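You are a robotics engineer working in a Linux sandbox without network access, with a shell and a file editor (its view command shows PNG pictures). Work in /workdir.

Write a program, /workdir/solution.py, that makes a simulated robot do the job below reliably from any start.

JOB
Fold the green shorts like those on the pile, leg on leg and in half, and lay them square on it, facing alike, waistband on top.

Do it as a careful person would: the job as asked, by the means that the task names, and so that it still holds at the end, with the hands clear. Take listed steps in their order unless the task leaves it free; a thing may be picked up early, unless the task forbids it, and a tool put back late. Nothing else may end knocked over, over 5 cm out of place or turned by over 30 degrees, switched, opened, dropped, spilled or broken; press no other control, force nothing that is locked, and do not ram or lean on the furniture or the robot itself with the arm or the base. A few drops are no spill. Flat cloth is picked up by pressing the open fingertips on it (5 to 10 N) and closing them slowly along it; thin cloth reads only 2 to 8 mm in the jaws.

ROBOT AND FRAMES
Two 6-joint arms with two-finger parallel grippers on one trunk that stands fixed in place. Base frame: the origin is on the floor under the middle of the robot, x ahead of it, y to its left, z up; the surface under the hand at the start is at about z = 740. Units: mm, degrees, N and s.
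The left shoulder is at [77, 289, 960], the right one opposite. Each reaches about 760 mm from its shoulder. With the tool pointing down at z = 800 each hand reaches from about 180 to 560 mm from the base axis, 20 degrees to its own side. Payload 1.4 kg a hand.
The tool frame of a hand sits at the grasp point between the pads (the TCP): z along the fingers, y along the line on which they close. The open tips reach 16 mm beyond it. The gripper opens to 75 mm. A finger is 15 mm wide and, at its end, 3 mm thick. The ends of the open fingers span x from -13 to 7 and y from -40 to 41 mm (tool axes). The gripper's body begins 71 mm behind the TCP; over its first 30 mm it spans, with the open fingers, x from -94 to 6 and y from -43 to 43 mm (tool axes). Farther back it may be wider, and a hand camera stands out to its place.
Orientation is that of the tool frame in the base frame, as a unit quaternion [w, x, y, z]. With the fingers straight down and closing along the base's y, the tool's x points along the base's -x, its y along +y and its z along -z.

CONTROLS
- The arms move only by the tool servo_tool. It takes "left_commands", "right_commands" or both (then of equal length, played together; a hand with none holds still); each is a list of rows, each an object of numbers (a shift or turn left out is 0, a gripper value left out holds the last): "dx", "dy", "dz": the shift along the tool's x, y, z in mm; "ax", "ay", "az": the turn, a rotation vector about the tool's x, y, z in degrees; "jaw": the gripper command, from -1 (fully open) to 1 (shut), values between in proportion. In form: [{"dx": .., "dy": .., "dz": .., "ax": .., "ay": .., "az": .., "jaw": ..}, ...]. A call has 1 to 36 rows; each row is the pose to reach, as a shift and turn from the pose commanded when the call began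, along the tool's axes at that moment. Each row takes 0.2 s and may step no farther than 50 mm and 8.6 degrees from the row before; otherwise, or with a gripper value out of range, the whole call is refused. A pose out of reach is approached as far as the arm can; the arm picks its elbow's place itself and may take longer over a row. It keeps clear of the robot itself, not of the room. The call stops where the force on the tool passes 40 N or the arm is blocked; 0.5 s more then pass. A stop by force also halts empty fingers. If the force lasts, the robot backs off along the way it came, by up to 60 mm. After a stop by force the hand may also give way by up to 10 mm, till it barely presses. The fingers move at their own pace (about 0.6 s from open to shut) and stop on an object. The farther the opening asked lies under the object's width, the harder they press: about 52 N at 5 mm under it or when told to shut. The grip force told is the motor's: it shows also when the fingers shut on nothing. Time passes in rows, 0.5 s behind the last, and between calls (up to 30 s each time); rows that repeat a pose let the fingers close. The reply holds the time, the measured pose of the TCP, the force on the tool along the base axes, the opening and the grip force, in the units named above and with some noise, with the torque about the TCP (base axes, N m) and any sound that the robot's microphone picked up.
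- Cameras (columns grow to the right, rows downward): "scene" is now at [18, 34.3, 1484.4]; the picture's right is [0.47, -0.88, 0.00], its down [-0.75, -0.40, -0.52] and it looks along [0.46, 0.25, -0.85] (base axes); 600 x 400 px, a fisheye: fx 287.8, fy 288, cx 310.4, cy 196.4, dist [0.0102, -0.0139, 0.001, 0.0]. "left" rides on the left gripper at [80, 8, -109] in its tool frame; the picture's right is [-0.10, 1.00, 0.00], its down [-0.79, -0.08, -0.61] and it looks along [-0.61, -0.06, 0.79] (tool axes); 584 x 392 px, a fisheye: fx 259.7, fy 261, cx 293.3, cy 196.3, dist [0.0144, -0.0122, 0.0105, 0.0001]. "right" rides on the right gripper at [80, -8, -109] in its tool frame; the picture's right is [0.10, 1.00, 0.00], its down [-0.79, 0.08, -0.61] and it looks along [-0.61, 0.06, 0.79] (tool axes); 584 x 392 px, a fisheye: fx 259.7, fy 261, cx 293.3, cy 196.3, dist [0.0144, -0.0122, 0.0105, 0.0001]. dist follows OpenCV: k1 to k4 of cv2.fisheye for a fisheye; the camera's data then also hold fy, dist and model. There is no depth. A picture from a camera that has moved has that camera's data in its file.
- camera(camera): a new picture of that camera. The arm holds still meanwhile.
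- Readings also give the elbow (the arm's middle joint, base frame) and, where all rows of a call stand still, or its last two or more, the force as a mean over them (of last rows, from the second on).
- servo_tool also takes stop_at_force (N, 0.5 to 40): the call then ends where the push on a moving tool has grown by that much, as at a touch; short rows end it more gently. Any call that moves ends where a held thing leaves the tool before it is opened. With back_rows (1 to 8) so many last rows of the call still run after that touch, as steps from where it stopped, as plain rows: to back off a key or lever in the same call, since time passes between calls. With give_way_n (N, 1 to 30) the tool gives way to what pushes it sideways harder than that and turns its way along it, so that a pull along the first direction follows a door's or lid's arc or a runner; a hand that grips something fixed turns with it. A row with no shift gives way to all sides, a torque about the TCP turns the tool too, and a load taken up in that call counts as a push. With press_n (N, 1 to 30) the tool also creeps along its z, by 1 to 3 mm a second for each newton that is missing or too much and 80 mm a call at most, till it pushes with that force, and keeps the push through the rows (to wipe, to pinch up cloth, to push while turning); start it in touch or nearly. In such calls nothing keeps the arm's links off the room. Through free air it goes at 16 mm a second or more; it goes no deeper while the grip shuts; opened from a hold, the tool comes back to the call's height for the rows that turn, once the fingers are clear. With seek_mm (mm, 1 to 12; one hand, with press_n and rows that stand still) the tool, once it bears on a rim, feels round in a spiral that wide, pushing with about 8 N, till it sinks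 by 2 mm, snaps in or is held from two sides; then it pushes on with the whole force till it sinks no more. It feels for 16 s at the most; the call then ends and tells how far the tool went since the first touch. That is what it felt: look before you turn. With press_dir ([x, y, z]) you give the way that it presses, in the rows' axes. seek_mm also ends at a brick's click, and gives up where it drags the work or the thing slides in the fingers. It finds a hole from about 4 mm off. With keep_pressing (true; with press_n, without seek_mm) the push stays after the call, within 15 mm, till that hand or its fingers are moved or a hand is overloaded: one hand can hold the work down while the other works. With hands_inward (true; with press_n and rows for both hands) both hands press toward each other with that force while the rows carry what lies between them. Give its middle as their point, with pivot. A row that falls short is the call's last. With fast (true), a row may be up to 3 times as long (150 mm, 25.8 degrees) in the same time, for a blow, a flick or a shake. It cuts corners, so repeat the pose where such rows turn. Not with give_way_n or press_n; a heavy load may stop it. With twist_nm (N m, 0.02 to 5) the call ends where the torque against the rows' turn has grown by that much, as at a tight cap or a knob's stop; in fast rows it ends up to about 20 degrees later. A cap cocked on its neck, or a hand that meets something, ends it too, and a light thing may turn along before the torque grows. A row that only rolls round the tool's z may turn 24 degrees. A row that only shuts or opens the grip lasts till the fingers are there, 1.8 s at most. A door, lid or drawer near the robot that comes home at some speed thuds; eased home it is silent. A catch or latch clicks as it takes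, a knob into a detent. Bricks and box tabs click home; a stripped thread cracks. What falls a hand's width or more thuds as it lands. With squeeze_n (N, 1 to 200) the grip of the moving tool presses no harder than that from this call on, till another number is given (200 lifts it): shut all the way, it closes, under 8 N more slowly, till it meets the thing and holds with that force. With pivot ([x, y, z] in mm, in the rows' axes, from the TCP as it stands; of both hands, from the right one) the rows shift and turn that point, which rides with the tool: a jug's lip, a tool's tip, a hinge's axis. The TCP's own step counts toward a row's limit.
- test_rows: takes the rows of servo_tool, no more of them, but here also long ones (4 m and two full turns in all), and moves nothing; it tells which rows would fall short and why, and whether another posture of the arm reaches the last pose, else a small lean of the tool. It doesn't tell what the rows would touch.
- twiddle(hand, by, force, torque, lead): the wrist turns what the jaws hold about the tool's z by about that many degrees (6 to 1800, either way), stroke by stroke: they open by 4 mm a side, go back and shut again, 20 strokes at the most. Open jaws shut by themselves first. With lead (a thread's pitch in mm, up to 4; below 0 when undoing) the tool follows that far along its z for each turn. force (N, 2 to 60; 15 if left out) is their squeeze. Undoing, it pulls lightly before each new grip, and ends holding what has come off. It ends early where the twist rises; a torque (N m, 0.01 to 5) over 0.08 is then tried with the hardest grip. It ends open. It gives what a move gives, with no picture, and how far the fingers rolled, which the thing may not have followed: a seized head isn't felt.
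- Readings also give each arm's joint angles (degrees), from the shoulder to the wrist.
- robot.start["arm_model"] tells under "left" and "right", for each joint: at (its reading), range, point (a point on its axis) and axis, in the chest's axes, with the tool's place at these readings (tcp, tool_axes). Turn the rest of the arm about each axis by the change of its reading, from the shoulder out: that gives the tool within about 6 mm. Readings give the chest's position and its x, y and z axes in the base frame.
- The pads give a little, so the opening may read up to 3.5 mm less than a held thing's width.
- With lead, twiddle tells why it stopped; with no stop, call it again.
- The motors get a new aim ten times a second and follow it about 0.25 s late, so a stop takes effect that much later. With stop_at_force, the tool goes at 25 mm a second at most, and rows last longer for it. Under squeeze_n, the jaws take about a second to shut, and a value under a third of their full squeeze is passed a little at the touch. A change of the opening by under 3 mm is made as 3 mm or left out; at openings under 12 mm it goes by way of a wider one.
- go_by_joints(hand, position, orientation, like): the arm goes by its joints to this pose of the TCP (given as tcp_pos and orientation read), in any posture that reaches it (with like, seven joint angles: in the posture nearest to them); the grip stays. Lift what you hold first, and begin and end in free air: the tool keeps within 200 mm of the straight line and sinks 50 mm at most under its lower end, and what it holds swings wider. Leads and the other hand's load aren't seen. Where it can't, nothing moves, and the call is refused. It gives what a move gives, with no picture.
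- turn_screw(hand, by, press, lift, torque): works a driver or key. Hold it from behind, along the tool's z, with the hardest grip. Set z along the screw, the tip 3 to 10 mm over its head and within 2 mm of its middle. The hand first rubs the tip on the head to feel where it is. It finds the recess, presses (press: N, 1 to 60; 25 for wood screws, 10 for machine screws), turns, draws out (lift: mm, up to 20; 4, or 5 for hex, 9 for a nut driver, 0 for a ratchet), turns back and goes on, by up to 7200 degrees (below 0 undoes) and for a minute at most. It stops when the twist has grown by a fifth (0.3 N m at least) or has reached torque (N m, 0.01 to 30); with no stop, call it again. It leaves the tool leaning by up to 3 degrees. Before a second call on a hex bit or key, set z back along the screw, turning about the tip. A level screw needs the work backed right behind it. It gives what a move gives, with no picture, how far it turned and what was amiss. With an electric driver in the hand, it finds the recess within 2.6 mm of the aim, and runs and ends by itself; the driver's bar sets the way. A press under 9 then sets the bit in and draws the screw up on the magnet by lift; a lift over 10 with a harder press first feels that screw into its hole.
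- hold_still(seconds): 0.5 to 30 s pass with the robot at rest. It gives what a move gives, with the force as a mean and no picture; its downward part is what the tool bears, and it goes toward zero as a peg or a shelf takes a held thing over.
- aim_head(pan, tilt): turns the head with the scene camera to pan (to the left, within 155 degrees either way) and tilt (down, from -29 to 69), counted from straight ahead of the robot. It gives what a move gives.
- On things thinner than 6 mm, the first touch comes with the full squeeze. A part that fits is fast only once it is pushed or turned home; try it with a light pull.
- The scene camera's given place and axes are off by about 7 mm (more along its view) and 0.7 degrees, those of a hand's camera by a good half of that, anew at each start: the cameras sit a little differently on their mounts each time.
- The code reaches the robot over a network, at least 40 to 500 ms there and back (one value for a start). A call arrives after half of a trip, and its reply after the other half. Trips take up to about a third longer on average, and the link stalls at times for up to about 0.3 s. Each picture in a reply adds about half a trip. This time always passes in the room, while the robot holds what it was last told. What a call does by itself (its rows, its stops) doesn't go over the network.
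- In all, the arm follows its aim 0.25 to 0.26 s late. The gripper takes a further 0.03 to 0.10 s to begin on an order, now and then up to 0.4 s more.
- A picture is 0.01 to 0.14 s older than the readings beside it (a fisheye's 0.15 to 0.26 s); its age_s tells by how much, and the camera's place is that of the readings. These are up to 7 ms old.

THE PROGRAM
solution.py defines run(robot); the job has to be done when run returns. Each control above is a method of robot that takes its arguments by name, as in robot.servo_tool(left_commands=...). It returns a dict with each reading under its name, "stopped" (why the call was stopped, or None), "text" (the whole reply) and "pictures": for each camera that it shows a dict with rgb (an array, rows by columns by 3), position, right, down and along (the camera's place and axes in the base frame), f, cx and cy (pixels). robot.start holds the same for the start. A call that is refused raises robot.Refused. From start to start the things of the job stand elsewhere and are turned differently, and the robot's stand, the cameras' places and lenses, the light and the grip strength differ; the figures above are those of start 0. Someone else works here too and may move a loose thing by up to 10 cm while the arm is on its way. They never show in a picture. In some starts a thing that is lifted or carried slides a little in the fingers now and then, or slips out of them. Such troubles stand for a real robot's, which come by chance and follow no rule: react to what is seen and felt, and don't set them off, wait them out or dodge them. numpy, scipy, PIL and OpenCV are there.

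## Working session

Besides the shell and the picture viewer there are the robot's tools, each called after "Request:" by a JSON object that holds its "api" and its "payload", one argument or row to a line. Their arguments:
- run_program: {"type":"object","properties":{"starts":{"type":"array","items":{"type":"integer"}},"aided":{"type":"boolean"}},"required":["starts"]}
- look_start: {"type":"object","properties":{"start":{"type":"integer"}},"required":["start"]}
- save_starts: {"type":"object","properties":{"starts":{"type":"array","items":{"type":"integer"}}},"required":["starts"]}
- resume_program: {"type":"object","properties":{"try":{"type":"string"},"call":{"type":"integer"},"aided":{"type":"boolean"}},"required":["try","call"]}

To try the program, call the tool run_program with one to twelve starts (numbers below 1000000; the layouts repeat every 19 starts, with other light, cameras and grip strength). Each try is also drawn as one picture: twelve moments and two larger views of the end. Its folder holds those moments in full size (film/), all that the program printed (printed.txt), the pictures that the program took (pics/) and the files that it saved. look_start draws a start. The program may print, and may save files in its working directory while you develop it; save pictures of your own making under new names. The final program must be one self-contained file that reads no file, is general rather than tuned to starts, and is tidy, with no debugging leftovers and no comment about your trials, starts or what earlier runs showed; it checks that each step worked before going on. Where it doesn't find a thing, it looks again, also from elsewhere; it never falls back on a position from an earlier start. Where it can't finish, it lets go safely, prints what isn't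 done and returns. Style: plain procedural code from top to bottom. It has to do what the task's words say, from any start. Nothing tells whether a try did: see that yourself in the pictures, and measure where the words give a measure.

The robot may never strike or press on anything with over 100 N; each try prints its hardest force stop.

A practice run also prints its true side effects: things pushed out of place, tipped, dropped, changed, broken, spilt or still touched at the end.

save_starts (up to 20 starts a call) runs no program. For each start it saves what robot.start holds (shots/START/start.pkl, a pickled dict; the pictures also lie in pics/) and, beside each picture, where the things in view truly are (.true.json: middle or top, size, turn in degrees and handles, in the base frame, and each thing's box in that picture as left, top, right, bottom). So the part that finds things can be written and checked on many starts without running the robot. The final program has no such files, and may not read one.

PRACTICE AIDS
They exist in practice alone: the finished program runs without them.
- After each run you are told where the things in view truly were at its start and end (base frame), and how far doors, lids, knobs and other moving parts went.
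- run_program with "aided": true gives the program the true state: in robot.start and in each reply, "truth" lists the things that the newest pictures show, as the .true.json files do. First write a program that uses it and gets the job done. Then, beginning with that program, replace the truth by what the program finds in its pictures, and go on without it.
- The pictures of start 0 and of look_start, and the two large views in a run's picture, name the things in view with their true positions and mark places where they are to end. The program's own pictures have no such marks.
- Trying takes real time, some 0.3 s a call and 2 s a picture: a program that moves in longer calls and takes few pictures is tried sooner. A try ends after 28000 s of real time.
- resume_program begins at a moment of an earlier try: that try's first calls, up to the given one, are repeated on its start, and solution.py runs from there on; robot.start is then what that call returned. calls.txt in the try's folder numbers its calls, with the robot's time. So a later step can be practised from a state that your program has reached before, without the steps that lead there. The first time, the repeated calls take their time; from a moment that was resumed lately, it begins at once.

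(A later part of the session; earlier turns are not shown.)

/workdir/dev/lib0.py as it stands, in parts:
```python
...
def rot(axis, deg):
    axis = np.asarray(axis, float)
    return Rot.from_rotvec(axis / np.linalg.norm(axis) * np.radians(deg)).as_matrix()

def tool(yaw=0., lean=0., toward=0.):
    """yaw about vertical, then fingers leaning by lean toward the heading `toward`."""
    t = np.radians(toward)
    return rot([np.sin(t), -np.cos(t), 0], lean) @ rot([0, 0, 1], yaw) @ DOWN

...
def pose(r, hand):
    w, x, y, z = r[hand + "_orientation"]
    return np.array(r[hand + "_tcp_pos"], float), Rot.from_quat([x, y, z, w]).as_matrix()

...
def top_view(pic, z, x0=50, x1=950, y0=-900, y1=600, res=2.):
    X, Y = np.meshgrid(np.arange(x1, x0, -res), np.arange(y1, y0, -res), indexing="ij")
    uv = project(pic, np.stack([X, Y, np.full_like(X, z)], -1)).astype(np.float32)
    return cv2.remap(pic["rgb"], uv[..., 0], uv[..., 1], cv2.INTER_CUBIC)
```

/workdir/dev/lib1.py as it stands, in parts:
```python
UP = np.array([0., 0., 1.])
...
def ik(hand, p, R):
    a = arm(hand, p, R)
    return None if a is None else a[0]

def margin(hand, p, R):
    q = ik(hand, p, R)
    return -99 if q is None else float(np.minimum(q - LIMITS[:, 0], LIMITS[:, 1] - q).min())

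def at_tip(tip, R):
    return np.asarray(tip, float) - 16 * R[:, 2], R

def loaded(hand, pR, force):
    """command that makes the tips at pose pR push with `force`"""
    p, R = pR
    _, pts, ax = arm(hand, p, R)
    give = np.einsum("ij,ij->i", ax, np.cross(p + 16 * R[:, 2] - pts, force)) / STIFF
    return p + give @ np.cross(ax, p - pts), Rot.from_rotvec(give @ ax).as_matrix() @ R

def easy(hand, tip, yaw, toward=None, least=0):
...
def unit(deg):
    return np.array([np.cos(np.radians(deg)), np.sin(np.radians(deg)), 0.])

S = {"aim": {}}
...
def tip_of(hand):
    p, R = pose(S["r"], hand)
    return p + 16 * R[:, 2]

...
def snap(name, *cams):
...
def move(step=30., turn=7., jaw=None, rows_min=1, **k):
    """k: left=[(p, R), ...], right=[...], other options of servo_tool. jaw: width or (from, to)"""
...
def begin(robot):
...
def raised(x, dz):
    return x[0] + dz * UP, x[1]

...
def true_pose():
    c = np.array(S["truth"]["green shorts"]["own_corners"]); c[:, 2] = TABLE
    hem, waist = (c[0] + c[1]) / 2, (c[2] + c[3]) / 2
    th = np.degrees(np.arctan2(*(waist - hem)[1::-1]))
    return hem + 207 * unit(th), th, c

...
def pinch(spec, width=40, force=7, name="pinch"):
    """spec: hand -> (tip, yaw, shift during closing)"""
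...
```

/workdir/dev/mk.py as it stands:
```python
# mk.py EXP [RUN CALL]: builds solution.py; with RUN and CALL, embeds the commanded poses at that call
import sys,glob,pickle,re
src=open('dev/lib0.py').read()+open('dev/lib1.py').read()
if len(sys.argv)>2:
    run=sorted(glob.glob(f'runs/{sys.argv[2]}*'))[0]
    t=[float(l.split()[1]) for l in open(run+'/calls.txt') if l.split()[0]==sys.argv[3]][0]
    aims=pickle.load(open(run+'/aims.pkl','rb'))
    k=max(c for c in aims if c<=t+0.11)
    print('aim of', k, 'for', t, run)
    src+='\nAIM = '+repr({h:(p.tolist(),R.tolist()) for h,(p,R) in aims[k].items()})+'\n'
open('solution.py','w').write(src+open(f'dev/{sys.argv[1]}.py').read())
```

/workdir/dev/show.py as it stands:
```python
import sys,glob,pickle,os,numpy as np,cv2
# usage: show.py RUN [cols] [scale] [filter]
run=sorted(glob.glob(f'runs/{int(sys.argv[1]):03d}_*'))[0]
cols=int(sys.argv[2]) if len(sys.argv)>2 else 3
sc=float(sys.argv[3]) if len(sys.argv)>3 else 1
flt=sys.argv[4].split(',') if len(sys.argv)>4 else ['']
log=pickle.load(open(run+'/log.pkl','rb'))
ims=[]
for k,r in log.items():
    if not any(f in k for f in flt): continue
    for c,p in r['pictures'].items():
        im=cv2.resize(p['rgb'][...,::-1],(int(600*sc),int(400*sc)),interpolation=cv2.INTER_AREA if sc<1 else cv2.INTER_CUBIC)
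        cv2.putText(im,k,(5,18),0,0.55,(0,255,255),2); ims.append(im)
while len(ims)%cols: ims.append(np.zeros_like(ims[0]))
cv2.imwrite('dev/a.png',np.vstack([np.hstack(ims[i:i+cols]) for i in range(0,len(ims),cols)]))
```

View /workdir/dev/a.png

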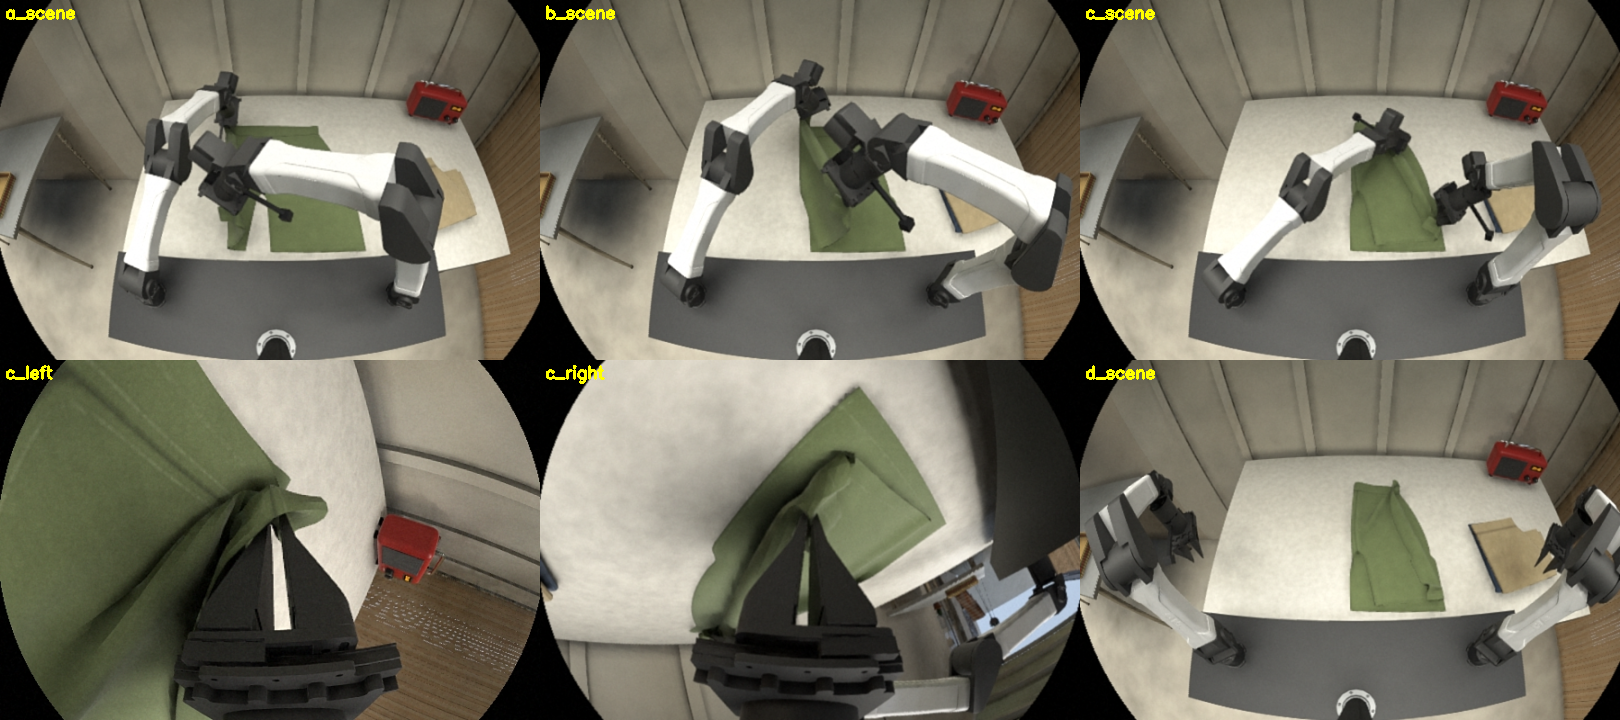

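View /workdir/runs/012_start0/film.png

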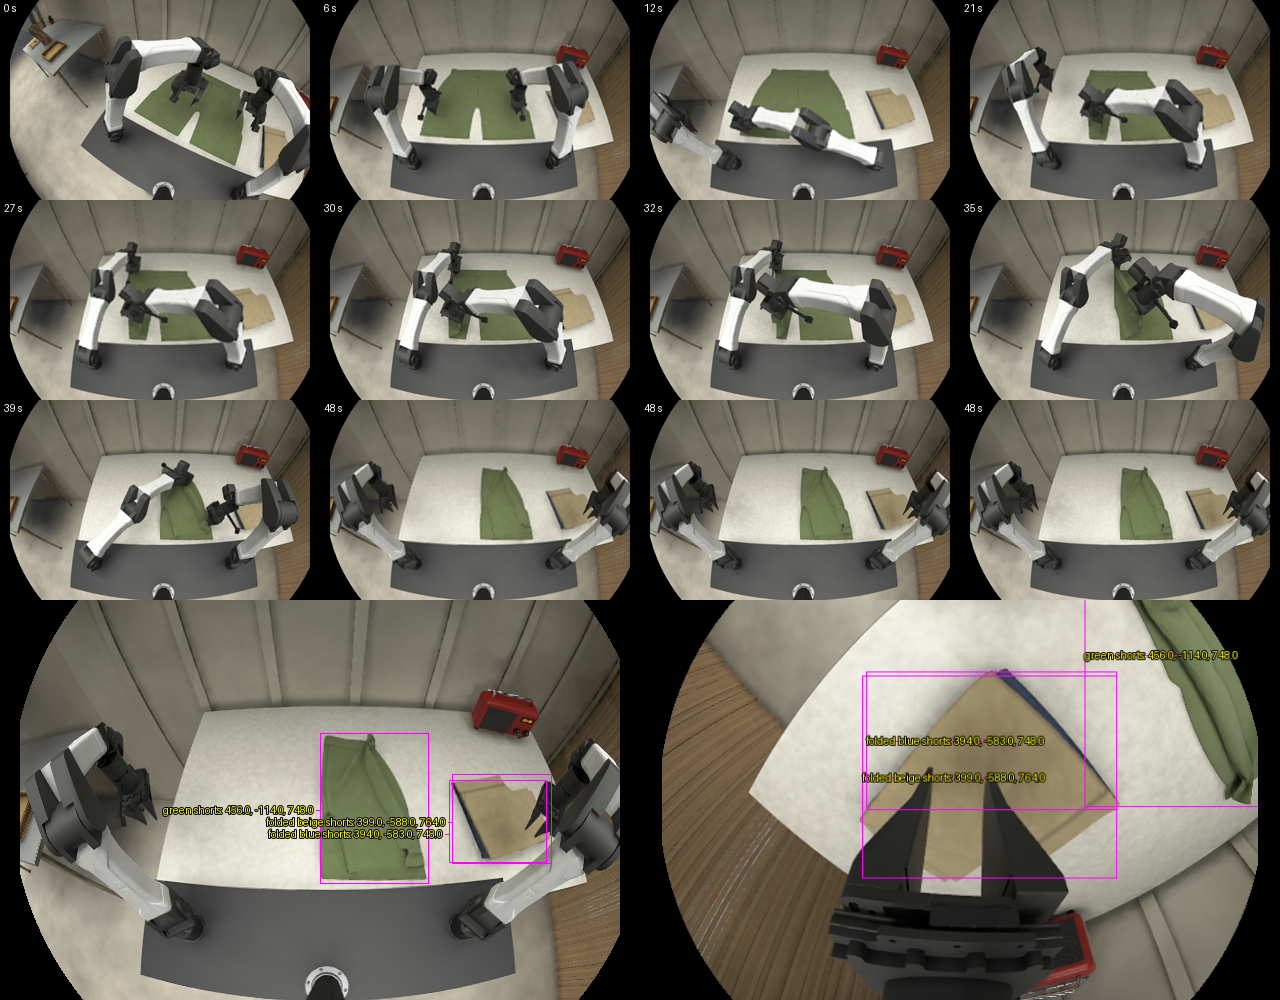

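```bash
cd /workdir; ls runs/012_start0 runs/012_start0/film; python3 - <<'E'
import pickle,cv2,numpy as np
exec(open('dev/lib0.py').read())
log=pickle.load(open('runs/012_start0/log.pkl','rb'))
ims=[top_view(log[k+'_scene']['pictures']['scene'],750,150,760,-380,150,0.8)[...,::-1] for k in 'cd']
cv2.imwrite('dev/b.png',np.hstack(ims))
E
```

```text
runs/012_start0:
aims.pkl
calls.txt
film
film.png
log.pkl
pics
printed.txt
solution.py

runs/012_start0/film:
00_0s.png
01_6s.png
02_12s.png
03_21s.png
04_27s.png
05_30s.png
06_32s.png
07_35s.png
08_39s.png
09_48s.png
10_48s.png
11_48s.png
```

View /workdir/dev/b.png

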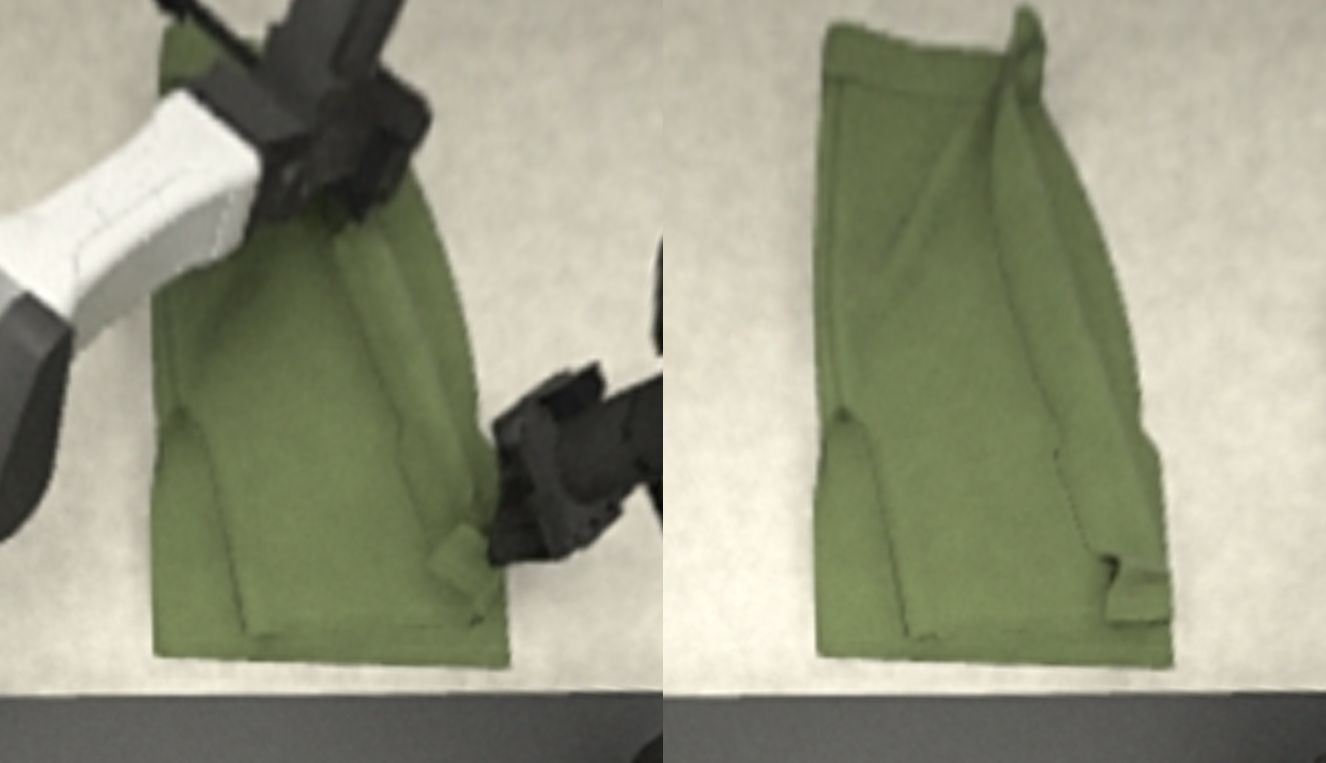

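```bash
cd /workdir; cat runs/012_start0/calls.txt | tail -4; cat > dev/t.py <<'E'
exec(open('dev/lib0.py').read()+open('dev/lib1.py').read())
np.set_printoptions(suppress=True,precision=0)
for name,xy,th in [('pick',(560,-240),-35),('far',(460,-560),12),('near',(250,-600),12),('far9',(440,-650),26),('near9',(255,-740),26),('far13',(440,-470),-22),('near13',(250,-400),-22)]:
  for z in (760,900,1050,1150,1270,1300):
    out=[]
    for sg in (90,-90):
      ok=[l for l in range(-60,150,5) if margin('right',*at_tip((*xy,z),tool(th+sg,l,th)))>3]
      out.append((ok[0],ok[-1]) if ok else None)
    print(name,z,out)
E
python3 dev/t.py
```

```text
27 39.5 s camera
28 41.4 s servo_tool
29 47.6 s servo_tool
30 47.9 s camera
pick 760 [(5, 85), (75, 80)]
pick 900 [(15, 90), (75, 85)]
pick 1050 [(40, 100), (75, 95)]
pick 1150 [(60, 100), (75, 105)]
pick 1270 [(80, 100), (75, 120)]
pick 1300 [(85, 100), (75, 125)]
far 760 [(80, 80), (-5, 85)]
far 900 [(80, 85), (10, 90)]
far 1050 [(80, 95), (35, 95)]
far 1150 [(80, 105), (55, 100)]
far 1270 [(80, 120), (80, 100)]
far 1300 [(80, 120), (85, 100)]
near 760 [(85, 85), (-45, 80)]
near 900 [None, (-25, 80)]
near 1050 [None, None]
near 1150 [None, None]
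near 1270 [None, None]
near 1300 [None, None]
far9 760 [None, (25, 85)]
far9 900 [None, (55, 85)]
far9 1050 [None, None]
far9 1150 [None, None]
far9 1270 [None, None]
far9 1300 [None, None]
near9 760 [None, (-25, 15)]
near9 900 [None, None]
near9 1050 [None, None]
near9 1150 [None, None]
near9 1270 [None, None]
near9 1300 [None, None]
far13 760 [(-20, 60), (-20, 60)]
far13 900 [(-5, 75), (-5, 75)]
far13 1050 [(15, 100), (15, 100)]
far13 1150 [(35, 110), (35, 110)]
far13 1270 [(55, 130), (55, 130)]
far13 1300 [(60, 135), (60, 135)]
near13 760 [(-55, 20), (-50, 25)]
near13 900 [(-25, 50), (-25, 55)]
near13 1050 [(15, 75), (15, 85)]
near13 1150 [(40, 95), (40, 105)]
near13 1270 [(60, 140), (65, 105)]
near13 1300 [(65, 145), (70, 105)]
```

```bash
cd /workdir; cat >> dev/lib1.py <<'E'

def own(K, th, a, l, z=0):
    return K + a * unit(th) + l * unit(th + 90) + z * UP

def drag(paths, force=5, step=25, hover=35):
    """paths: hand -> list of (tip, yaw)"""
    x = {h: [easy(h, t + 2 * UP, yaw) for t, yaw in p] for h, p in paths.items()}
    move(**{h: [raised(x[h][0], hover)] for h in x}, step=45, jaw=0)
    w = {h: [loaded(h, q, -force * UP) for q in x[h]] for h in x}
    move(**{h: [w[h][0]] + w[h] + [w[h][-1], x[h][-1], raised(x[h][-1], 50)] for h in x}, step=step)

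def shut(*hands):
    move(**{h: [S["aim"][h]] for h in hands}, jaw=0)
E
cat > dev/e7.py <<'E'

def run(robot):
    begin(robot)
    K, th = np.array([425.4, 30.9, 740.]), -2.1
    move(right=[at_tip((290, -80, 840), tool(20))], left=[at_tip((290, 300, 860), tool(0))], step=45)
    drag({"left": [(own(K, th, -140, 170), 0), (own(K, th, -143, 125), 0)], "right": [(own(K, th, -140, -170), 0), (own(K, th, -143, -125), 0)]})
    move(left=[at_tip((330, 400, 880), tool(20))], right=[at_tip((300, -250, 880), tool(0))], step=45)
    snap("closed", "scene")
    K, th, c = true_pose()
    x = pinch({"right": (own(K, th, -160, 0), 0, 0 * UP)}, width=72, name="hem")["right"]
    shut("right")
    move(right=[x, raised(x, 80)])
    snap("up", "scene", "right")
E
python3 dev/mk.py e7 011 5
```

```text
aim of 9.8 for 10.2 runs/011_start0
```

Request:
{"api": "resume_program", "payload": {
  "try": "011_start0",
  "call": 5,
  "aided": true
}}

```text
start 0: the program ran to its end; ended at 32 s after 14 calls; force stops 0; side effects: none; picture: runs/013_start0/film.png
truly, at the start (base frame, mm): green shorts middle [463.0, 15.0, 743.0], its own corners (two of the hem, then the upper outer ends) [[242.0, 344.0, 746.0], [209.0, -289.0, 746.0], [694.0, -196.0, 747.0], [714.0, 197.0, 751.0]], the middle of its top edge [705.0, 2.0, 742.0], 100% lying open; folded beige shorts middle [399.0, -588.0, 764.0], turned -78.0 degrees; folded blue shorts middle [394.0, -583.0, 748.0], turned -81.0 degrees
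truly, at the end (base frame, mm): green shorts middle [449.0, 26.0, 743.0], its own corners (two of the hem, then the upper outer ends) [[202.0, 303.0, 744.0], [192.0, -244.0, 742.0], [682.0, -176.0, 745.0], [689.0, 219.0, 750.0]], the middle of its top edge [694.0, 23.0, 742.0], 98% lying open
move left tip=[285.7 297.8 848.6] lean=1 F=[-0.1, -0.9, -0.2] w=0.0 g=29.4 t=13.3  err [ -4.2  -1.8 -11.4] [3s]
move right tip=[293.3 -74.4 830.4] lean=1 F=[1.5, 1.3, 0.3] w=0.0 g=40.4 t=13.3  err [ 3.2  5.2 -9.6] [3s]
move left tip=[294.8 202.2 774.1] lean=2 F=[0.4, 1.5, 1.2] w=0.0 g=30.6 t=14.6  err [ 2.9 -3.2 -2.9] [1s]
move right tip=[ 279.8 -130.3  767.7] lean=1 F=[1.5, 0.6, -1.1] w=0.0 g=40.1 t=14.6  err [ 0.5  3.4 -9.3] [1s]
move left tip=[287.5 162.4 781. ] lean=0 F=[0.4, 0.1, -1.8] w=0.0 g=30.2 t=17.4  err [  0.3   1.2 -11. ] [12s]
move right tip=[281.7 -93.8 779.5] lean=1 F=[0.6, 0.3, -1.1] w=0.0 g=40.1 t=17.4  err [  3.6  -4.8 -12.5] [12s]
move left tip=[328.8 397.3 869.8] lean=1 F=[-2.8, -1.5, -0.9] w=0.0 g=30.0 t=19.4  err [ -1.4  -2.6 -10.2] [3s]
move right tip=[ 301.7 -251.4  865.9] lean=0 F=[0.3, 0.0, -2.2] w=0.0 g=40.2 t=19.4  err [  1.7  -1.4 -14.1] [3s]
  TRUTH closed {'centre': [451, 30, 742], 'top_z': 757, 'own_corners': [[209, 317, 742], [192, -244, 742], [682, -176, 745], [694, 219, 750]], 'neck': [694, 23, 742]}
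move right tip=[248.5  38.3 770.4] lean=2 F=[-1.7, -1.9, 0.8] w=72.0 g=0.1 t=22.0  err [ 0.9  2.8 -1.6] [2s]
move right tip=[248.   35.6 748.1] lean=0 F=[-0.5, -1.9, 4.4] w=72.0 g=0.0 t=23.4  err [ 1.7  9.6 21.7] [3s]
  TRUTH hem0 {'centre': [451, 30, 742], 'top_z': 757, 'own_corners': [[209, 317, 742], [192, -244, 742], [682, -176, 745], [694, 219, 750]], 'neck': [694, 23, 742]}
move right tip=[250.7  40.1 746.5] lean=2 F=[0.4, -0.2, 2.1] w=0.0 g=38.9 t=27.6  err [ 4.2 13.8 20.1] [21s]
  TRUTH hem1 {'centre': [449, 26, 743], 'top_z': 759, 'own_corners': [[201, 302, 745], [192, -244, 742], [682, -176, 745], [689, 219, 750]], 'neck': [694, 23, 742]}
move right tip=[250.6  40.  746.4] lean=2 F=[0.9, -0.1, 1.8] w=0.0 g=39.4 t=29.1  err [ 4.1 13.7 20. ] [6s]
move right tip=[247.7  33.2 825.2] lean=1 F=[-0.6, -0.2, -1.3] w=0.0 g=39.2 t=30.6  err [ 0.2 -2.1  3.2] [6s]
  TRUTH up {'centre': [449, 26, 743], 'top_z': 758, 'own_corners': [[202, 303, 744], [192, -244, 742], [682, -176, 745], [689, 219, 750]], 'neck': [694, 23, 742]}
```

```bash
cd /workdir; python3 dev/show.py 13 3 0.9
```

```text
(no output)
```

View /workdir/dev/a.png

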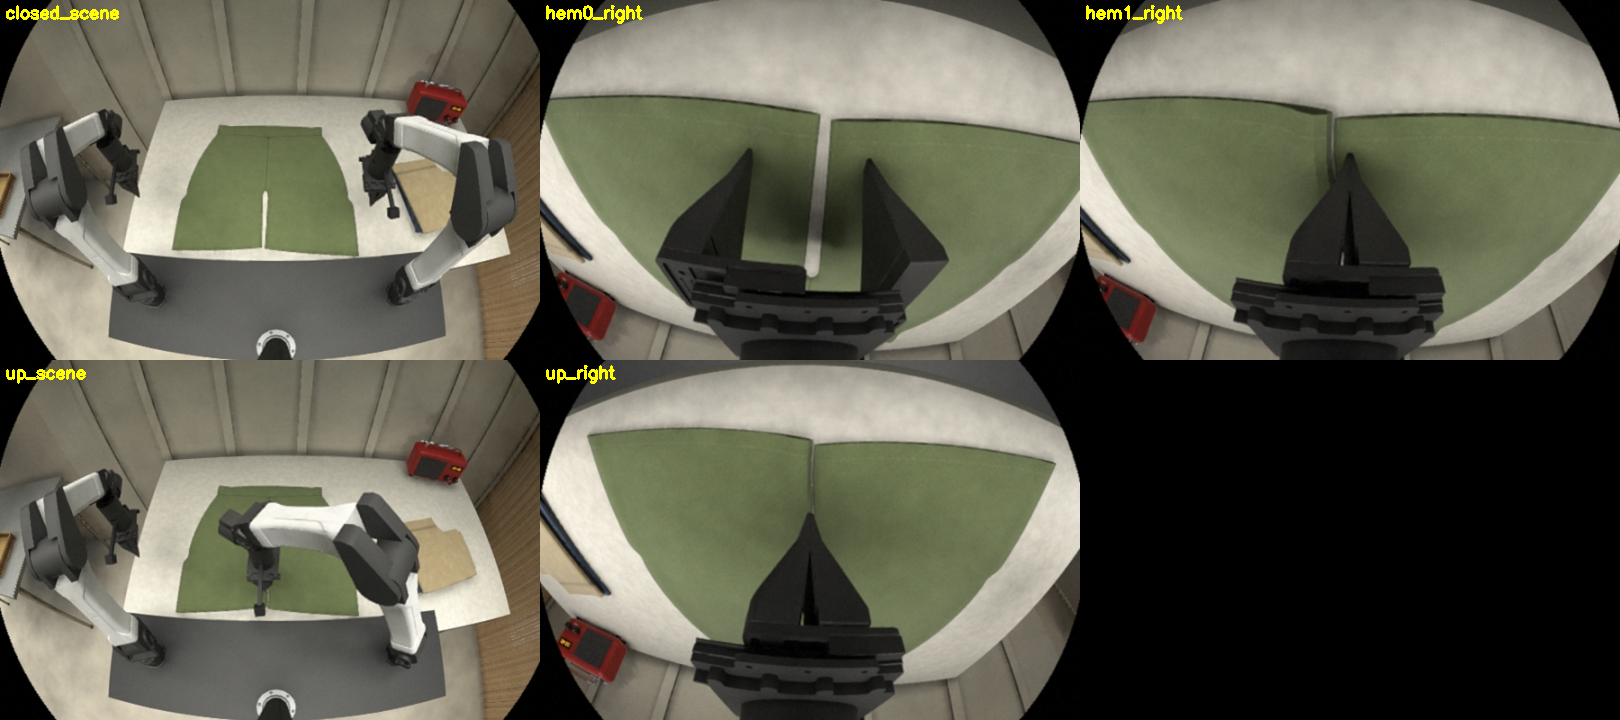

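```bash
cd /workdir; python3 - <<'E'
import pickle,glob,numpy as np
exec(open('dev/lib0.py').read())
np.set_printoptions(suppress=True,precision=2)
for run in sorted(glob.glob('runs/0*/log.pkl')):
    if '008' in run: continue
    log=pickle.load(open(run,'rb'))
    for k,r in log.items():
        h=k.split('_')[-1]
        if h in('left','right') and 'reading' in r:
            d=r['reading']; p,R=pose(d,h)
            F=np.array(d[h+'_force']);M=np.array(d[h+'_moment'])
            print(run[5:15],k.ljust(14),'tip',(p+16*R[:,2]).round(0),'w',d[h+'_width'],'F',F,'Mtool',R.T@M,'ytilt %.1f'%np.degrees(np.arcsin(R[2,1])))
E
```

```text
009_start0 pressrightleft_right tip [251. 101. 758.] w 49.7 F [-0.1 -0.9  1.1] Mtool [ 0.03  0.   -0.  ] ytilt 0.3
009_start0 pressrightleft_left tip [662. 236. 750.] w 49.9 F [-5.3  1.   8.4] Mtool [ 0.18  0.01 -0.01] ytilt -0.9
009_start0 pinchrightleft_right tip [266.  96. 753.] w 0.0 F [-1.7 -3.4  1.3] Mtool [ 0.01 -0.02  0.02] ytilt 0.4
009_start0 pinchrightleft_left tip [666. 222. 750.] w 4.7 F [-4.8  1.7  8.2] Mtool [0.01 0.02 0.02] ytilt -0.0
010_start0 a_right        tip [333. -58. 798.] w 74.9 F [-1.9  0.1  0.4] Mtool [0.05 0.04 0.03] ytilt 17.3
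010_start0 b_right        tip [ 307. -477.  820.] w 74.9 F [-1.9  1.5  0.7] Mtool [ 0.02 -0.06 -0.02] ytilt 29.0
011_start0 hem0_right     tip [263. 338. 757.] w 40.0 F [-2.  -5.4 11.8] Mtool [ 0.08  0.01 -0.03] ytilt -1.1
011_start0 hem1_right     tip [276. 342. 757.] w 6.0 F [-2.  -4.7 11. ] Mtool [ 0.06 -0.03 -0.  ] ytilt -0.2
011_start0 waist0_left    tip [666. 186. 750.] w 39.8 F [-1.7  0.9 11.7] Mtool [ 0.18  0.09 -0.04] ytilt -0.9
011_start0 waist1_left    tip [669. 174. 749.] w 7.0 F [-4.9  2.6 11.4] Mtool [-0.01 -0.01  0.03] ytilt 0.3
012_start0 c_left         tip [ 652. -137.  780.] w 5.7 F [-4.8  0.  -0.2] Mtool [ 0.06  0.06 -0.12] ytilt 55.0
012_start0 c_right        tip [ 282. -238.  778.] w 3.1 F [2.1 1.6 1.4] Mtool [ 0.03 -0.04 -0.03] ytilt 17.7
013_start0 hem0_right     tip [248.  36. 748.] w 72.0 F [-0.5 -1.9  4.4] Mtool [-0.06  0.02  0.01] ytilt 0.3
013_start0 hem1_right     tip [251.  40. 747.] w 0.0 F [ 0.4 -0.2  2.1] Mtool [-0.01 -0.01 -0.02] ytilt 1.3
013_start0 up_right       tip [248.  33. 825.] w 0.0 F [-0.6 -0.2 -1.3] Mtool [-0.02 -0.05  0.01] ytilt 0.7
```

```bash
cd /workdir; cat runs/013_start0/calls.txt; cat > dev/e8.py <<'E'

def feel(h):
    r = S["r"]; p, R = pose(r, h)
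    print("   Mtool", (R.T @ np.array(r[h + "_moment"]) * 100).round(0), "F", r[h + "_force"], "ytilt %.1f" % np.degrees(np.arcsin(R[2, 1])), "z %.1f" % tip_of(h)[2])

def run(robot):
    begin(robot)
    K, th, c = true_pose()
    tip = own(K, th, -160, 0, 2)
    x = easy("right", tip, 0, 0)
    move(right=[raised(x, 30)], step=45, jaw=72)
    feel("right")
    snap("hover", "right")
    for t in (0, 2, 4, 6, 4, 2, 0, -2, -4, -6, -8, -6, -4):
        x = at_tip(tip, tool(0) @ rot([1, 0, 0], t))
        move(right=[loaded("right", x, -12 * UP)], step=15)
        feel("right")
        if t in (6, -8): snap("t%d" % t, "right")
E
python3 dev/mk.py e8 013 10
```

```text
1 1.5 s aim_head
2 3.5 s servo_tool
3 6.2 s servo_tool
4 9.8 s servo_tool
5 10.2 s camera
6 13.3 s servo_tool
7 14.6 s servo_tool
8 17.4 s servo_tool
9 19.4 s servo_tool
10 19.7 s camera
11 22.0 s servo_tool
12 23.4 s servo_tool
13 23.7 s camera
14 27.6 s servo_tool
15 27.9 s camera
16 29.1 s servo_tool
17 30.6 s servo_tool
18 31.0 s camera
19 31.4 s camera
aim of 19.4 for 19.7 runs/013_start0
```

Request:
{"api": "resume_program", "payload": {
  "try": "013_start0",
  "call": 10,
  "aided": true
}}

```text
start 0: the program ran to its end; ended at 37 s after 17 calls; force stops 0; side effects: porch shorts is still touched; picture: runs/014_start0/film.png
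truly, at the start (base frame, mm): green shorts middle [463.0, 15.0, 743.0], its own corners (two of the hem, then the upper outer ends) [[242.0, 344.0, 746.0], [209.0, -289.0, 746.0], [694.0, -196.0, 747.0], [714.0, 197.0, 751.0]], the middle of its top edge [705.0, 2.0, 742.0], 100% lying open; folded beige shorts middle [399.0, -588.0, 764.0], turned -78.0 degrees; folded blue shorts middle [394.0, -583.0, 748.0], turned -81.0 degrees
truly, at the end (base frame, mm): green shorts middle [451.0, 30.0, 742.0], its own corners (two of the hem, then the upper outer ends) [[209.0, 317.0, 742.0], [192.0, -244.0, 742.0], [682.0, -176.0, 745.0], [694.0, 219.0, 750.0]], the middle of its top edge [694.0, 23.0, 742.0], 99% lying open
=[-1.6, -0.7, 4.4] w=72.0 g=0.2 t=23.8  err [ 1.9 13.9 32.9] [4s]
   Mtool [-14.   1.  -2.] F [-1.6, -0.7, 4.4] ytilt -0.0 z 748.2
move right tip=[247.1  33.9 748.7] lean=1 F=[-2.5, -3.8, 3.4] w=72.0 g=0.1 t=24.8  err [ 0.8 12.  33.5] [6s]
   Mtool [-13.  -1.  -7.] F [-2.5, -3.8, 3.4] ytilt -1.1 z 748.7
move right tip=[248.5  35.4 749.7] lean=3 F=[-1.4, -2.4, 2.7] w=72.0 g=0.1 t=25.8  err [ 1.3 11.  34.7] [7s]
   Mtool [-10.  -0.   0.] F [-1.4, -2.4, 2.7] ytilt -3.0 z 749.7
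move right tip=[248.7  37.1 750.5] lean=4 F=[-1.4, -1.5, 3.6] w=72.0 g=0.2 t=26.8  err [ 0.5 10.1 36. ] [6s]
   Mtool [-13.   3.  -2.] F [-1.4, -1.5, 3.6] ytilt -4.5 z 750.5
  TRUTH t6 {'centre': [451, 30, 742], 'top_z': 757, 'own_corners': [[209, 317, 742], [192, -244, 742], [682, -176, 745], [694, 219, 750]], 'neck': [694, 23, 742]}
move right tip=[249.9  37.4 750.1] lean=3 F=[1.5, -0.1, 6.0] w=72.0 g=0.1 t=28.2  err [ 2.6 13.2 35.1] [7s]
   Mtool [-20.  -3.   3.] F [1.5, -0.1, 6.0] ytilt -3.4 z 750.1
move right tip=[250.6  36.6 749.1] lean=2 F=[1.8, 0.8, 5.9] w=72.0 g=0.1 t=29.2  err [ 4.  14.9 33.9] [5s]
   Mtool [-15.  -2.   5.] F [1.8, 0.8, 5.9] ytilt -1.8 z 749.1
move right tip=[250.3  36.2 748.1] lean=1 F=[0.9, 1.6, 5.3] w=72.0 g=0.0 t=30.2  err [ 4.6 16.8 32.8] [5s]
   Mtool [-18.  -2.  -2.] F [0.9, 1.6, 5.3] ytilt 0.2 z 748.1
move right tip=[250.2  36.1 747.2] lean=2 F=[2.1, 1.7, 3.2] w=72.0 g=0.1 t=31.1  err [ 5.5 19.1 32. ] [7s]
   Mtool [-16.   2.   1.] F [2.1, 1.7, 3.2] ytilt 2.3 z 747.2
move right tip=[250.4  34.9 747. ] lean=4 F=[1.3, 3.0, 3.9] w=72.0 g=0.0 t=32.2  err [ 6.5 20.2 32.1] [7s]
   Mtool [14.  2.  5.] F [1.3, 3.0, 3.9] ytilt 4.0 z 747.0
move right tip=[249.3  34.  747.7] lean=5 F=[1.5, 1.7, 5.4] w=72.0 g=0.0 t=33.2  err [ 6.4 21.7 33.1] [6s]
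   Mtool [26. -0.  2.] F [1.5, 1.7, 5.4] ytilt 5.2 z 747.7
move right tip=[249.3  33.9 747.6] lean=5 F=[1.1, 2.3, 5.4] w=72.0 g=0.1 t=34.2  err [ 7.4 24.2 33.5] [5s]
   Mtool [21. -1. -1.] F [1.1, 2.3, 5.4] ytilt 5.2 z 747.6
  TRUTH t-8 {'centre': [451, 30, 742], 'top_z': 757, 'own_corners': [[209, 317, 742], [192, -244, 742], [682, -176, 745], [694, 219, 750]], 'neck': [694, 23, 742]}
move right tip=[247.8  30.  747. ] lean=4 F=[-1.4, -0.6, 1.8] w=72.0 g=0.1 t=35.6  err [ 5.  17.9 32.5] [17s]
   Mtool [ 3. -3. -3.] F [-1.4, -0.6, 1.8] ytilt 4.2 z 747.0
move right tip=[247.2  30.5 747.6] lean=2 F=[-1.3, -1.3, 1.3] w=72.0 g=0.1 t=36.6  err [ 3.5 16.2 32.7] [18s]
   Mtool [-4.  3. -3.] F [-1.3, -1.3, 1.3] ytilt 2.4 z 747.6
```

```bash
cd /workdir; python3 dev/show.py 14 3 0.9
```

```text
(no output)
```

View /workdir/dev/a.png

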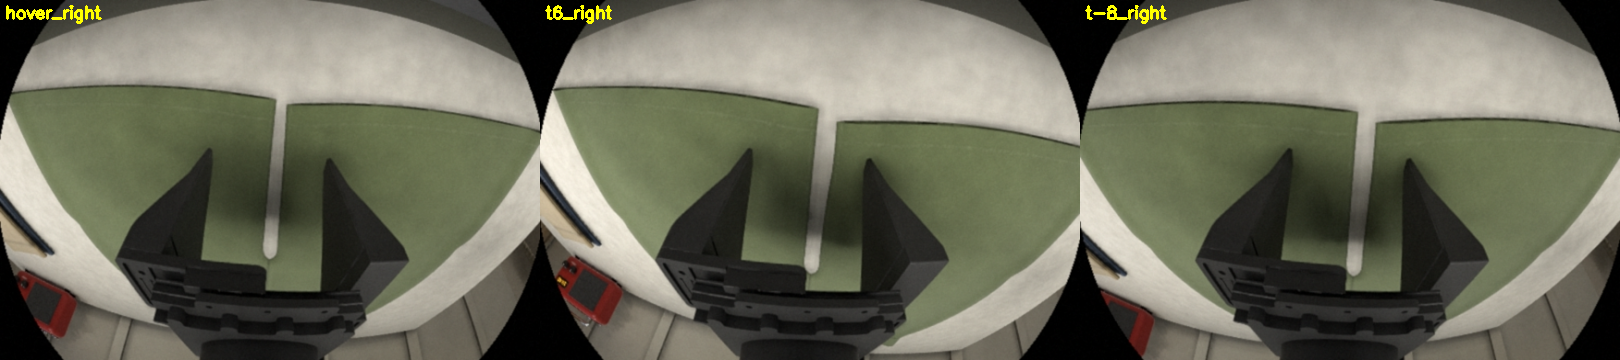

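```bash
cd /workdir; cat >> dev/lib1.py <<'E'

def feel(h):
    r = S["r"]; p, R = pose(r, h)
    m = float(R[:, 0] @ np.array(r[h + "_moment"]))
    print("   Mx %.2f" % m, "F", r[h + "_force"], "ytilt %.1f" % np.degrees(np.arcsin(R[2, 1])), "z %.1f" % tip_of(h)[2])
    return m, r[h + "_force"][2]

def press(spec, width, force=9):
    """spec: hand -> (tip, R). Presses both fingertips on the cloth, levelled. Returns hand -> (tip, R)"""
    spec = dict(spec)
    for i in range(5):
        move(**{h: [loaded(h, at_tip(t, R), -force * UP)] for h, (t, R) in spec.items()}, step=15, jaw=width)
        done = True
        for h, (t, R) in spec.items():
            m, f = feel(h)
            share = np.clip(m / (max(f, 4) * width / 2000), -1, 1)
            if abs(share) > 0.5:
                done = False
                spec[h] = (t, R @ rot([1, 0, 0], share * 3.5 / (1 + 0.4 * i)))
        if done:
            break
    return spec

def close(spec, width, force=9, rows=6):
    move(**{h: [loaded(h, at_tip(t + 1.5 * unit(0), R), -force * UP)] for h, (t, R) in spec.items()}, rows_min=rows, jaw=(width, 0))
    shut(*spec)
E
cat > dev/e9.py <<'E'

def run(robot):
    begin(robot)
    K, th, c = true_pose()
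    tip = own(K, th, -155, 3, 2)
    R = tool(0, 14, 180)
    move(right=[raised(at_tip(tip, R), 30)], step=45, jaw=72)
    spec = press({"right": (tip, R)}, 72)
    snap("hem0", "right")
    close(spec, 72)
    snap("hem1", "right")
    x = at_tip(*spec["right"])
    move(right=[x, raised(x, 80)])
    snap("up", "scene", "right")
E
python3 dev/mk.py e9 013 10
```

```text
aim of 19.4 for 19.7 runs/013_start0
```

Request:
{"api": "resume_program", "payload": {
  "try": "013_start0",
  "call": 10,
  "aided": true
}}

```text
start 0: the program ran to its end; ended at 42 s after 11 calls; force stops 0; side effects: porch shorts is still touched; picture: runs/015_start0/film.png
truly, at the start (base frame, mm): green shorts middle [463.0, 15.0, 743.0], its own corners (two of the hem, then the upper outer ends) [[242.0, 344.0, 746.0], [209.0, -289.0, 746.0], [694.0, -196.0, 747.0], [714.0, 197.0, 751.0]], the middle of its top edge [705.0, 2.0, 742.0], 100% lying open; folded beige shorts middle [399.0, -588.0, 764.0], turned -78.0 degrees; folded blue shorts middle [394.0, -583.0, 748.0], turned -81.0 degrees
truly, at the end (base frame, mm): green shorts middle [436.0, 27.0, 749.0], its own corners (two of the hem, then the upper outer ends) [[176.0, 267.0, 745.0], [172.0, -205.0, 745.0], [664.0, -173.0, 745.0], [668.0, 219.0, 750.0]], the middle of its top edge [689.0, 25.0, 742.0], 91% lying open
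move right tip=[256.4  40.8 769.7] lean=12 F=[-2.4, -2.2, -0.2] w=72.0 g=0.0 t=22.0  err [ 3.3  2.5 -2.2] [2s]
move right tip=[257.2  39.9 747.4] lean=12 F=[-0.5, -3.8, 13.1] w=71.8 g=0.1 t=23.6  err [-2.2  8.8 30.6] [5s]
   Mx -0.32 F [-0.5, -3.8, 13.1] ytilt 0.8 z 747.4
move right tip=[256.5  40.2 747. ] lean=14 F=[1.4, -2.0, 12.9] w=71.8 g=0.2 t=24.6  err [-1.8 11.  29.8] [4s]
   Mx -0.38 F [1.4, -2.0, 12.9] ytilt 2.7 z 747.0
move right tip=[256.4  39.9 746.1] lean=14 F=[0.1, 0.1, 13.8] w=72.0 g=0.0 t=25.7  err [-1.3 12.  28.9] [5s]
   Mx -0.14 F [0.1, 0.1, 13.8] ytilt 4.8 z 746.1
  TRUTH hem0 {'centre': [451, 30, 742], 'top_z': 757, 'own_corners': [[209, 317, 742], [192, -244, 742], [682, -176, 745], [694, 219, 750]], 'neck': [694, 23, 742]}
move right tip=[256.   41.2 746.4] lean=15 F=[0.5, 1.1, 13.0] w=4.9 g=13.2 t=38.5  err [-3.1 13.1 29.2] [120s]
move right tip=[256.   41.2 746.4] lean=15 F=[-0.1, -1.0, 12.7] w=4.9 g=13.9 t=39.5  err [-3.1 13.1 29.2] [10s]
  TRUTH hem1 {'centre': [445, 30, 743], 'top_z': 771, 'own_corners': [[193, 287, 744], [179, -213, 745], [672, -175, 745], [683, 218, 750]], 'neck': [694, 23, 742]}
move right tip=[252.6  36.2 807.1] lean=15 F=[1.0, 1.3, -1.6] w=4.4 g=10.9 t=41.5  err [  0.1  -1.9 -14.9] [18s]
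  TRUTH up {'centre': [436, 27, 749], 'top_z': 815, 'own_corners': [[176, 267, 745], [172, -205, 745], [664, -173, 745], [668, 219, 750]], 'neck': [689, 25, 742]}
```

```bash
cd /workdir; python3 dev/show.py 15 2 1
```

```text
(no output)
```

View /workdir/dev/a.png

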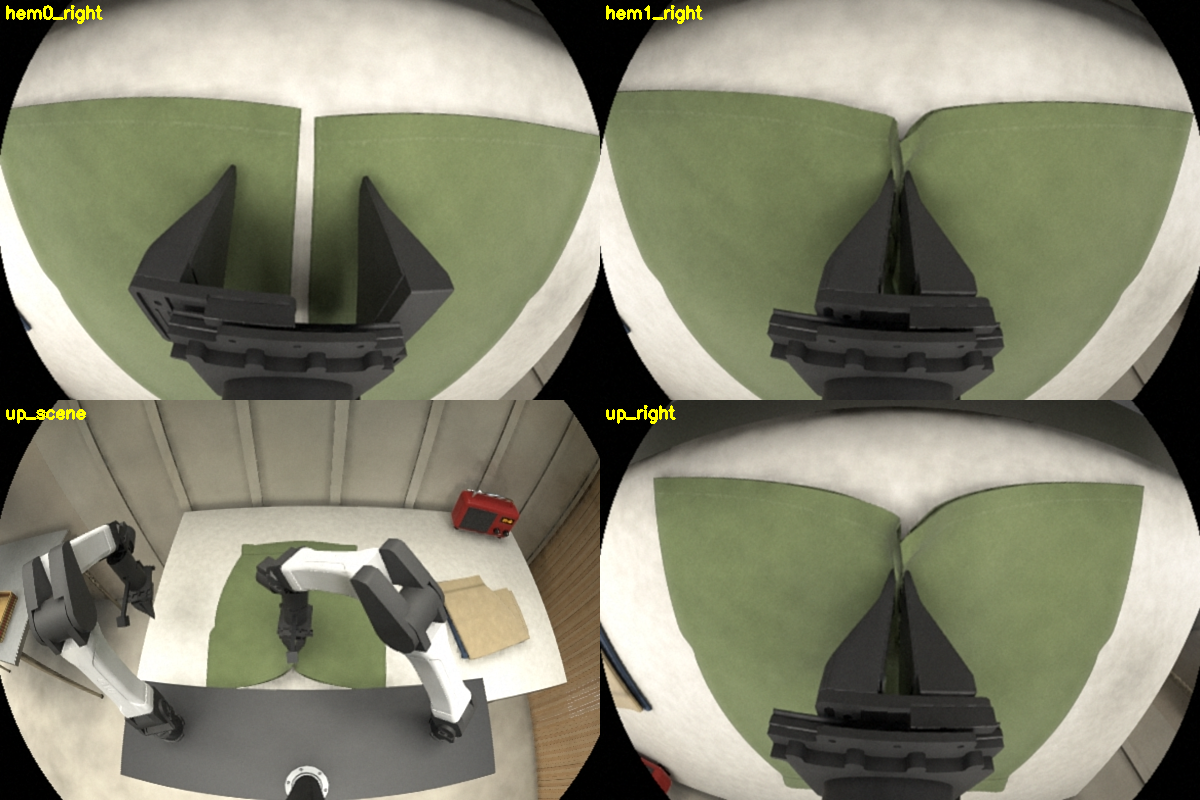

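```bash
cd /workdir; python3 - <<'E'
import re
s=open('dev/lib1.py').read()
i=s.index('def close(spec')
s=s[:i]+'''def close(spec, width, force=9):
    move(**{h: [S["aim"][h]] for h in spec}, jaw=0, squeeze_n=45)

def reach(hand, tip, yaw, toward=None, least=0):
    p, R = easy(hand, tip, yaw, yaw if toward is None else toward, least)
    return p, R
'''
open('dev/lib1.py','w').write(s)
E
cat > dev/t.py <<'E'
exec(open('dev/lib0.py').read()+open('dev/lib1.py').read())
np.set_printoptions(suppress=True,precision=0)
def show(h,tip,yaw,least=-15):
    x=reach(h,np.array(tip,float),yaw,yaw,least); print(h,tip,yaw,'lean',np.degrees(np.arctan2(x[1][:,2]@unit(yaw),-x[1][2,2])).round(),ik(h,*x))
for l,r,th in [((255,35,742),(650,25,742),0),((250,60,850),(630,-40,830),-15),((250,90,950),(580,-120,920),-33),((250,120,1070),(480,-200,1010),-55),((250,150,1070),(380,-220,1010),-70),((250,150,1040),(380,-220,950),-70),((400,200,900),(480,-180,860),-78),((540,250,760),(580,-140,760),-84)]:
    show('left',l,th);show('right',r,th)
E
python3 dev/t.py
```

```text
left (255, 35, 742) 0 lean -15.0 [43. 46. 98. 47. 80. 42.]
right (650, 25, 742) 0 lean 53.0 [ 35.  78.  44.  10.  63. -23.]
left (250, 60, 850) -15 lean -15.0 [44. 33. 92. 68. 83. 28.]
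right (630, -40, 830) -15 lean 45.0 [ 31.  66.  42.  37.  59. -36.]
left (250, 90, 950) -33 lean -9.0 [45. 21. 86. 83. 88. 12.]
right (580, -120, 920) -33 lean 39.0 [ 26.  51.  45.  61.  57. -53.]
left (250, 120, 1070) -55 lean 19.0 [ 43.  -6.  86.  82.  86. -12.]
right (480, -200, 1010) -55 lean 39.0 [ 24.  30.  58.  82.  52. -76.]
left (250, 150, 1070) -70 lean 23.0 [ 34. -12.  91.  82.  77. -34.]
  !! no lean for right [ 380. -220. 1010.] -70
right (380, -220, 1010) -70 lean 45.0 [  31.   17.   80.   94.   46. -105.]
left (250, 150, 1040) -70 lean 15.0 [ 38.  -8.  94.  82.  82. -31.]
right (380, -220, 950) -70 lean -15.0 [ -1.  19.  89.  77. 104. -69.]
left (400, 200, 900) -78 lean -15.0 [ 28.  34.  79.  77. 101. -49.]
right (480, -180, 860) -78 lean -15.0 [  4.  42.  75.  65. 105. -82.]
left (540, 250, 760) -84 lean -15.0 [ 16.  71.  45.  71. 104. -67.]
  !! no lean for right [ 580. -140.  760.] -84
right (580, -140, 760) -84 lean 45.0 None
```

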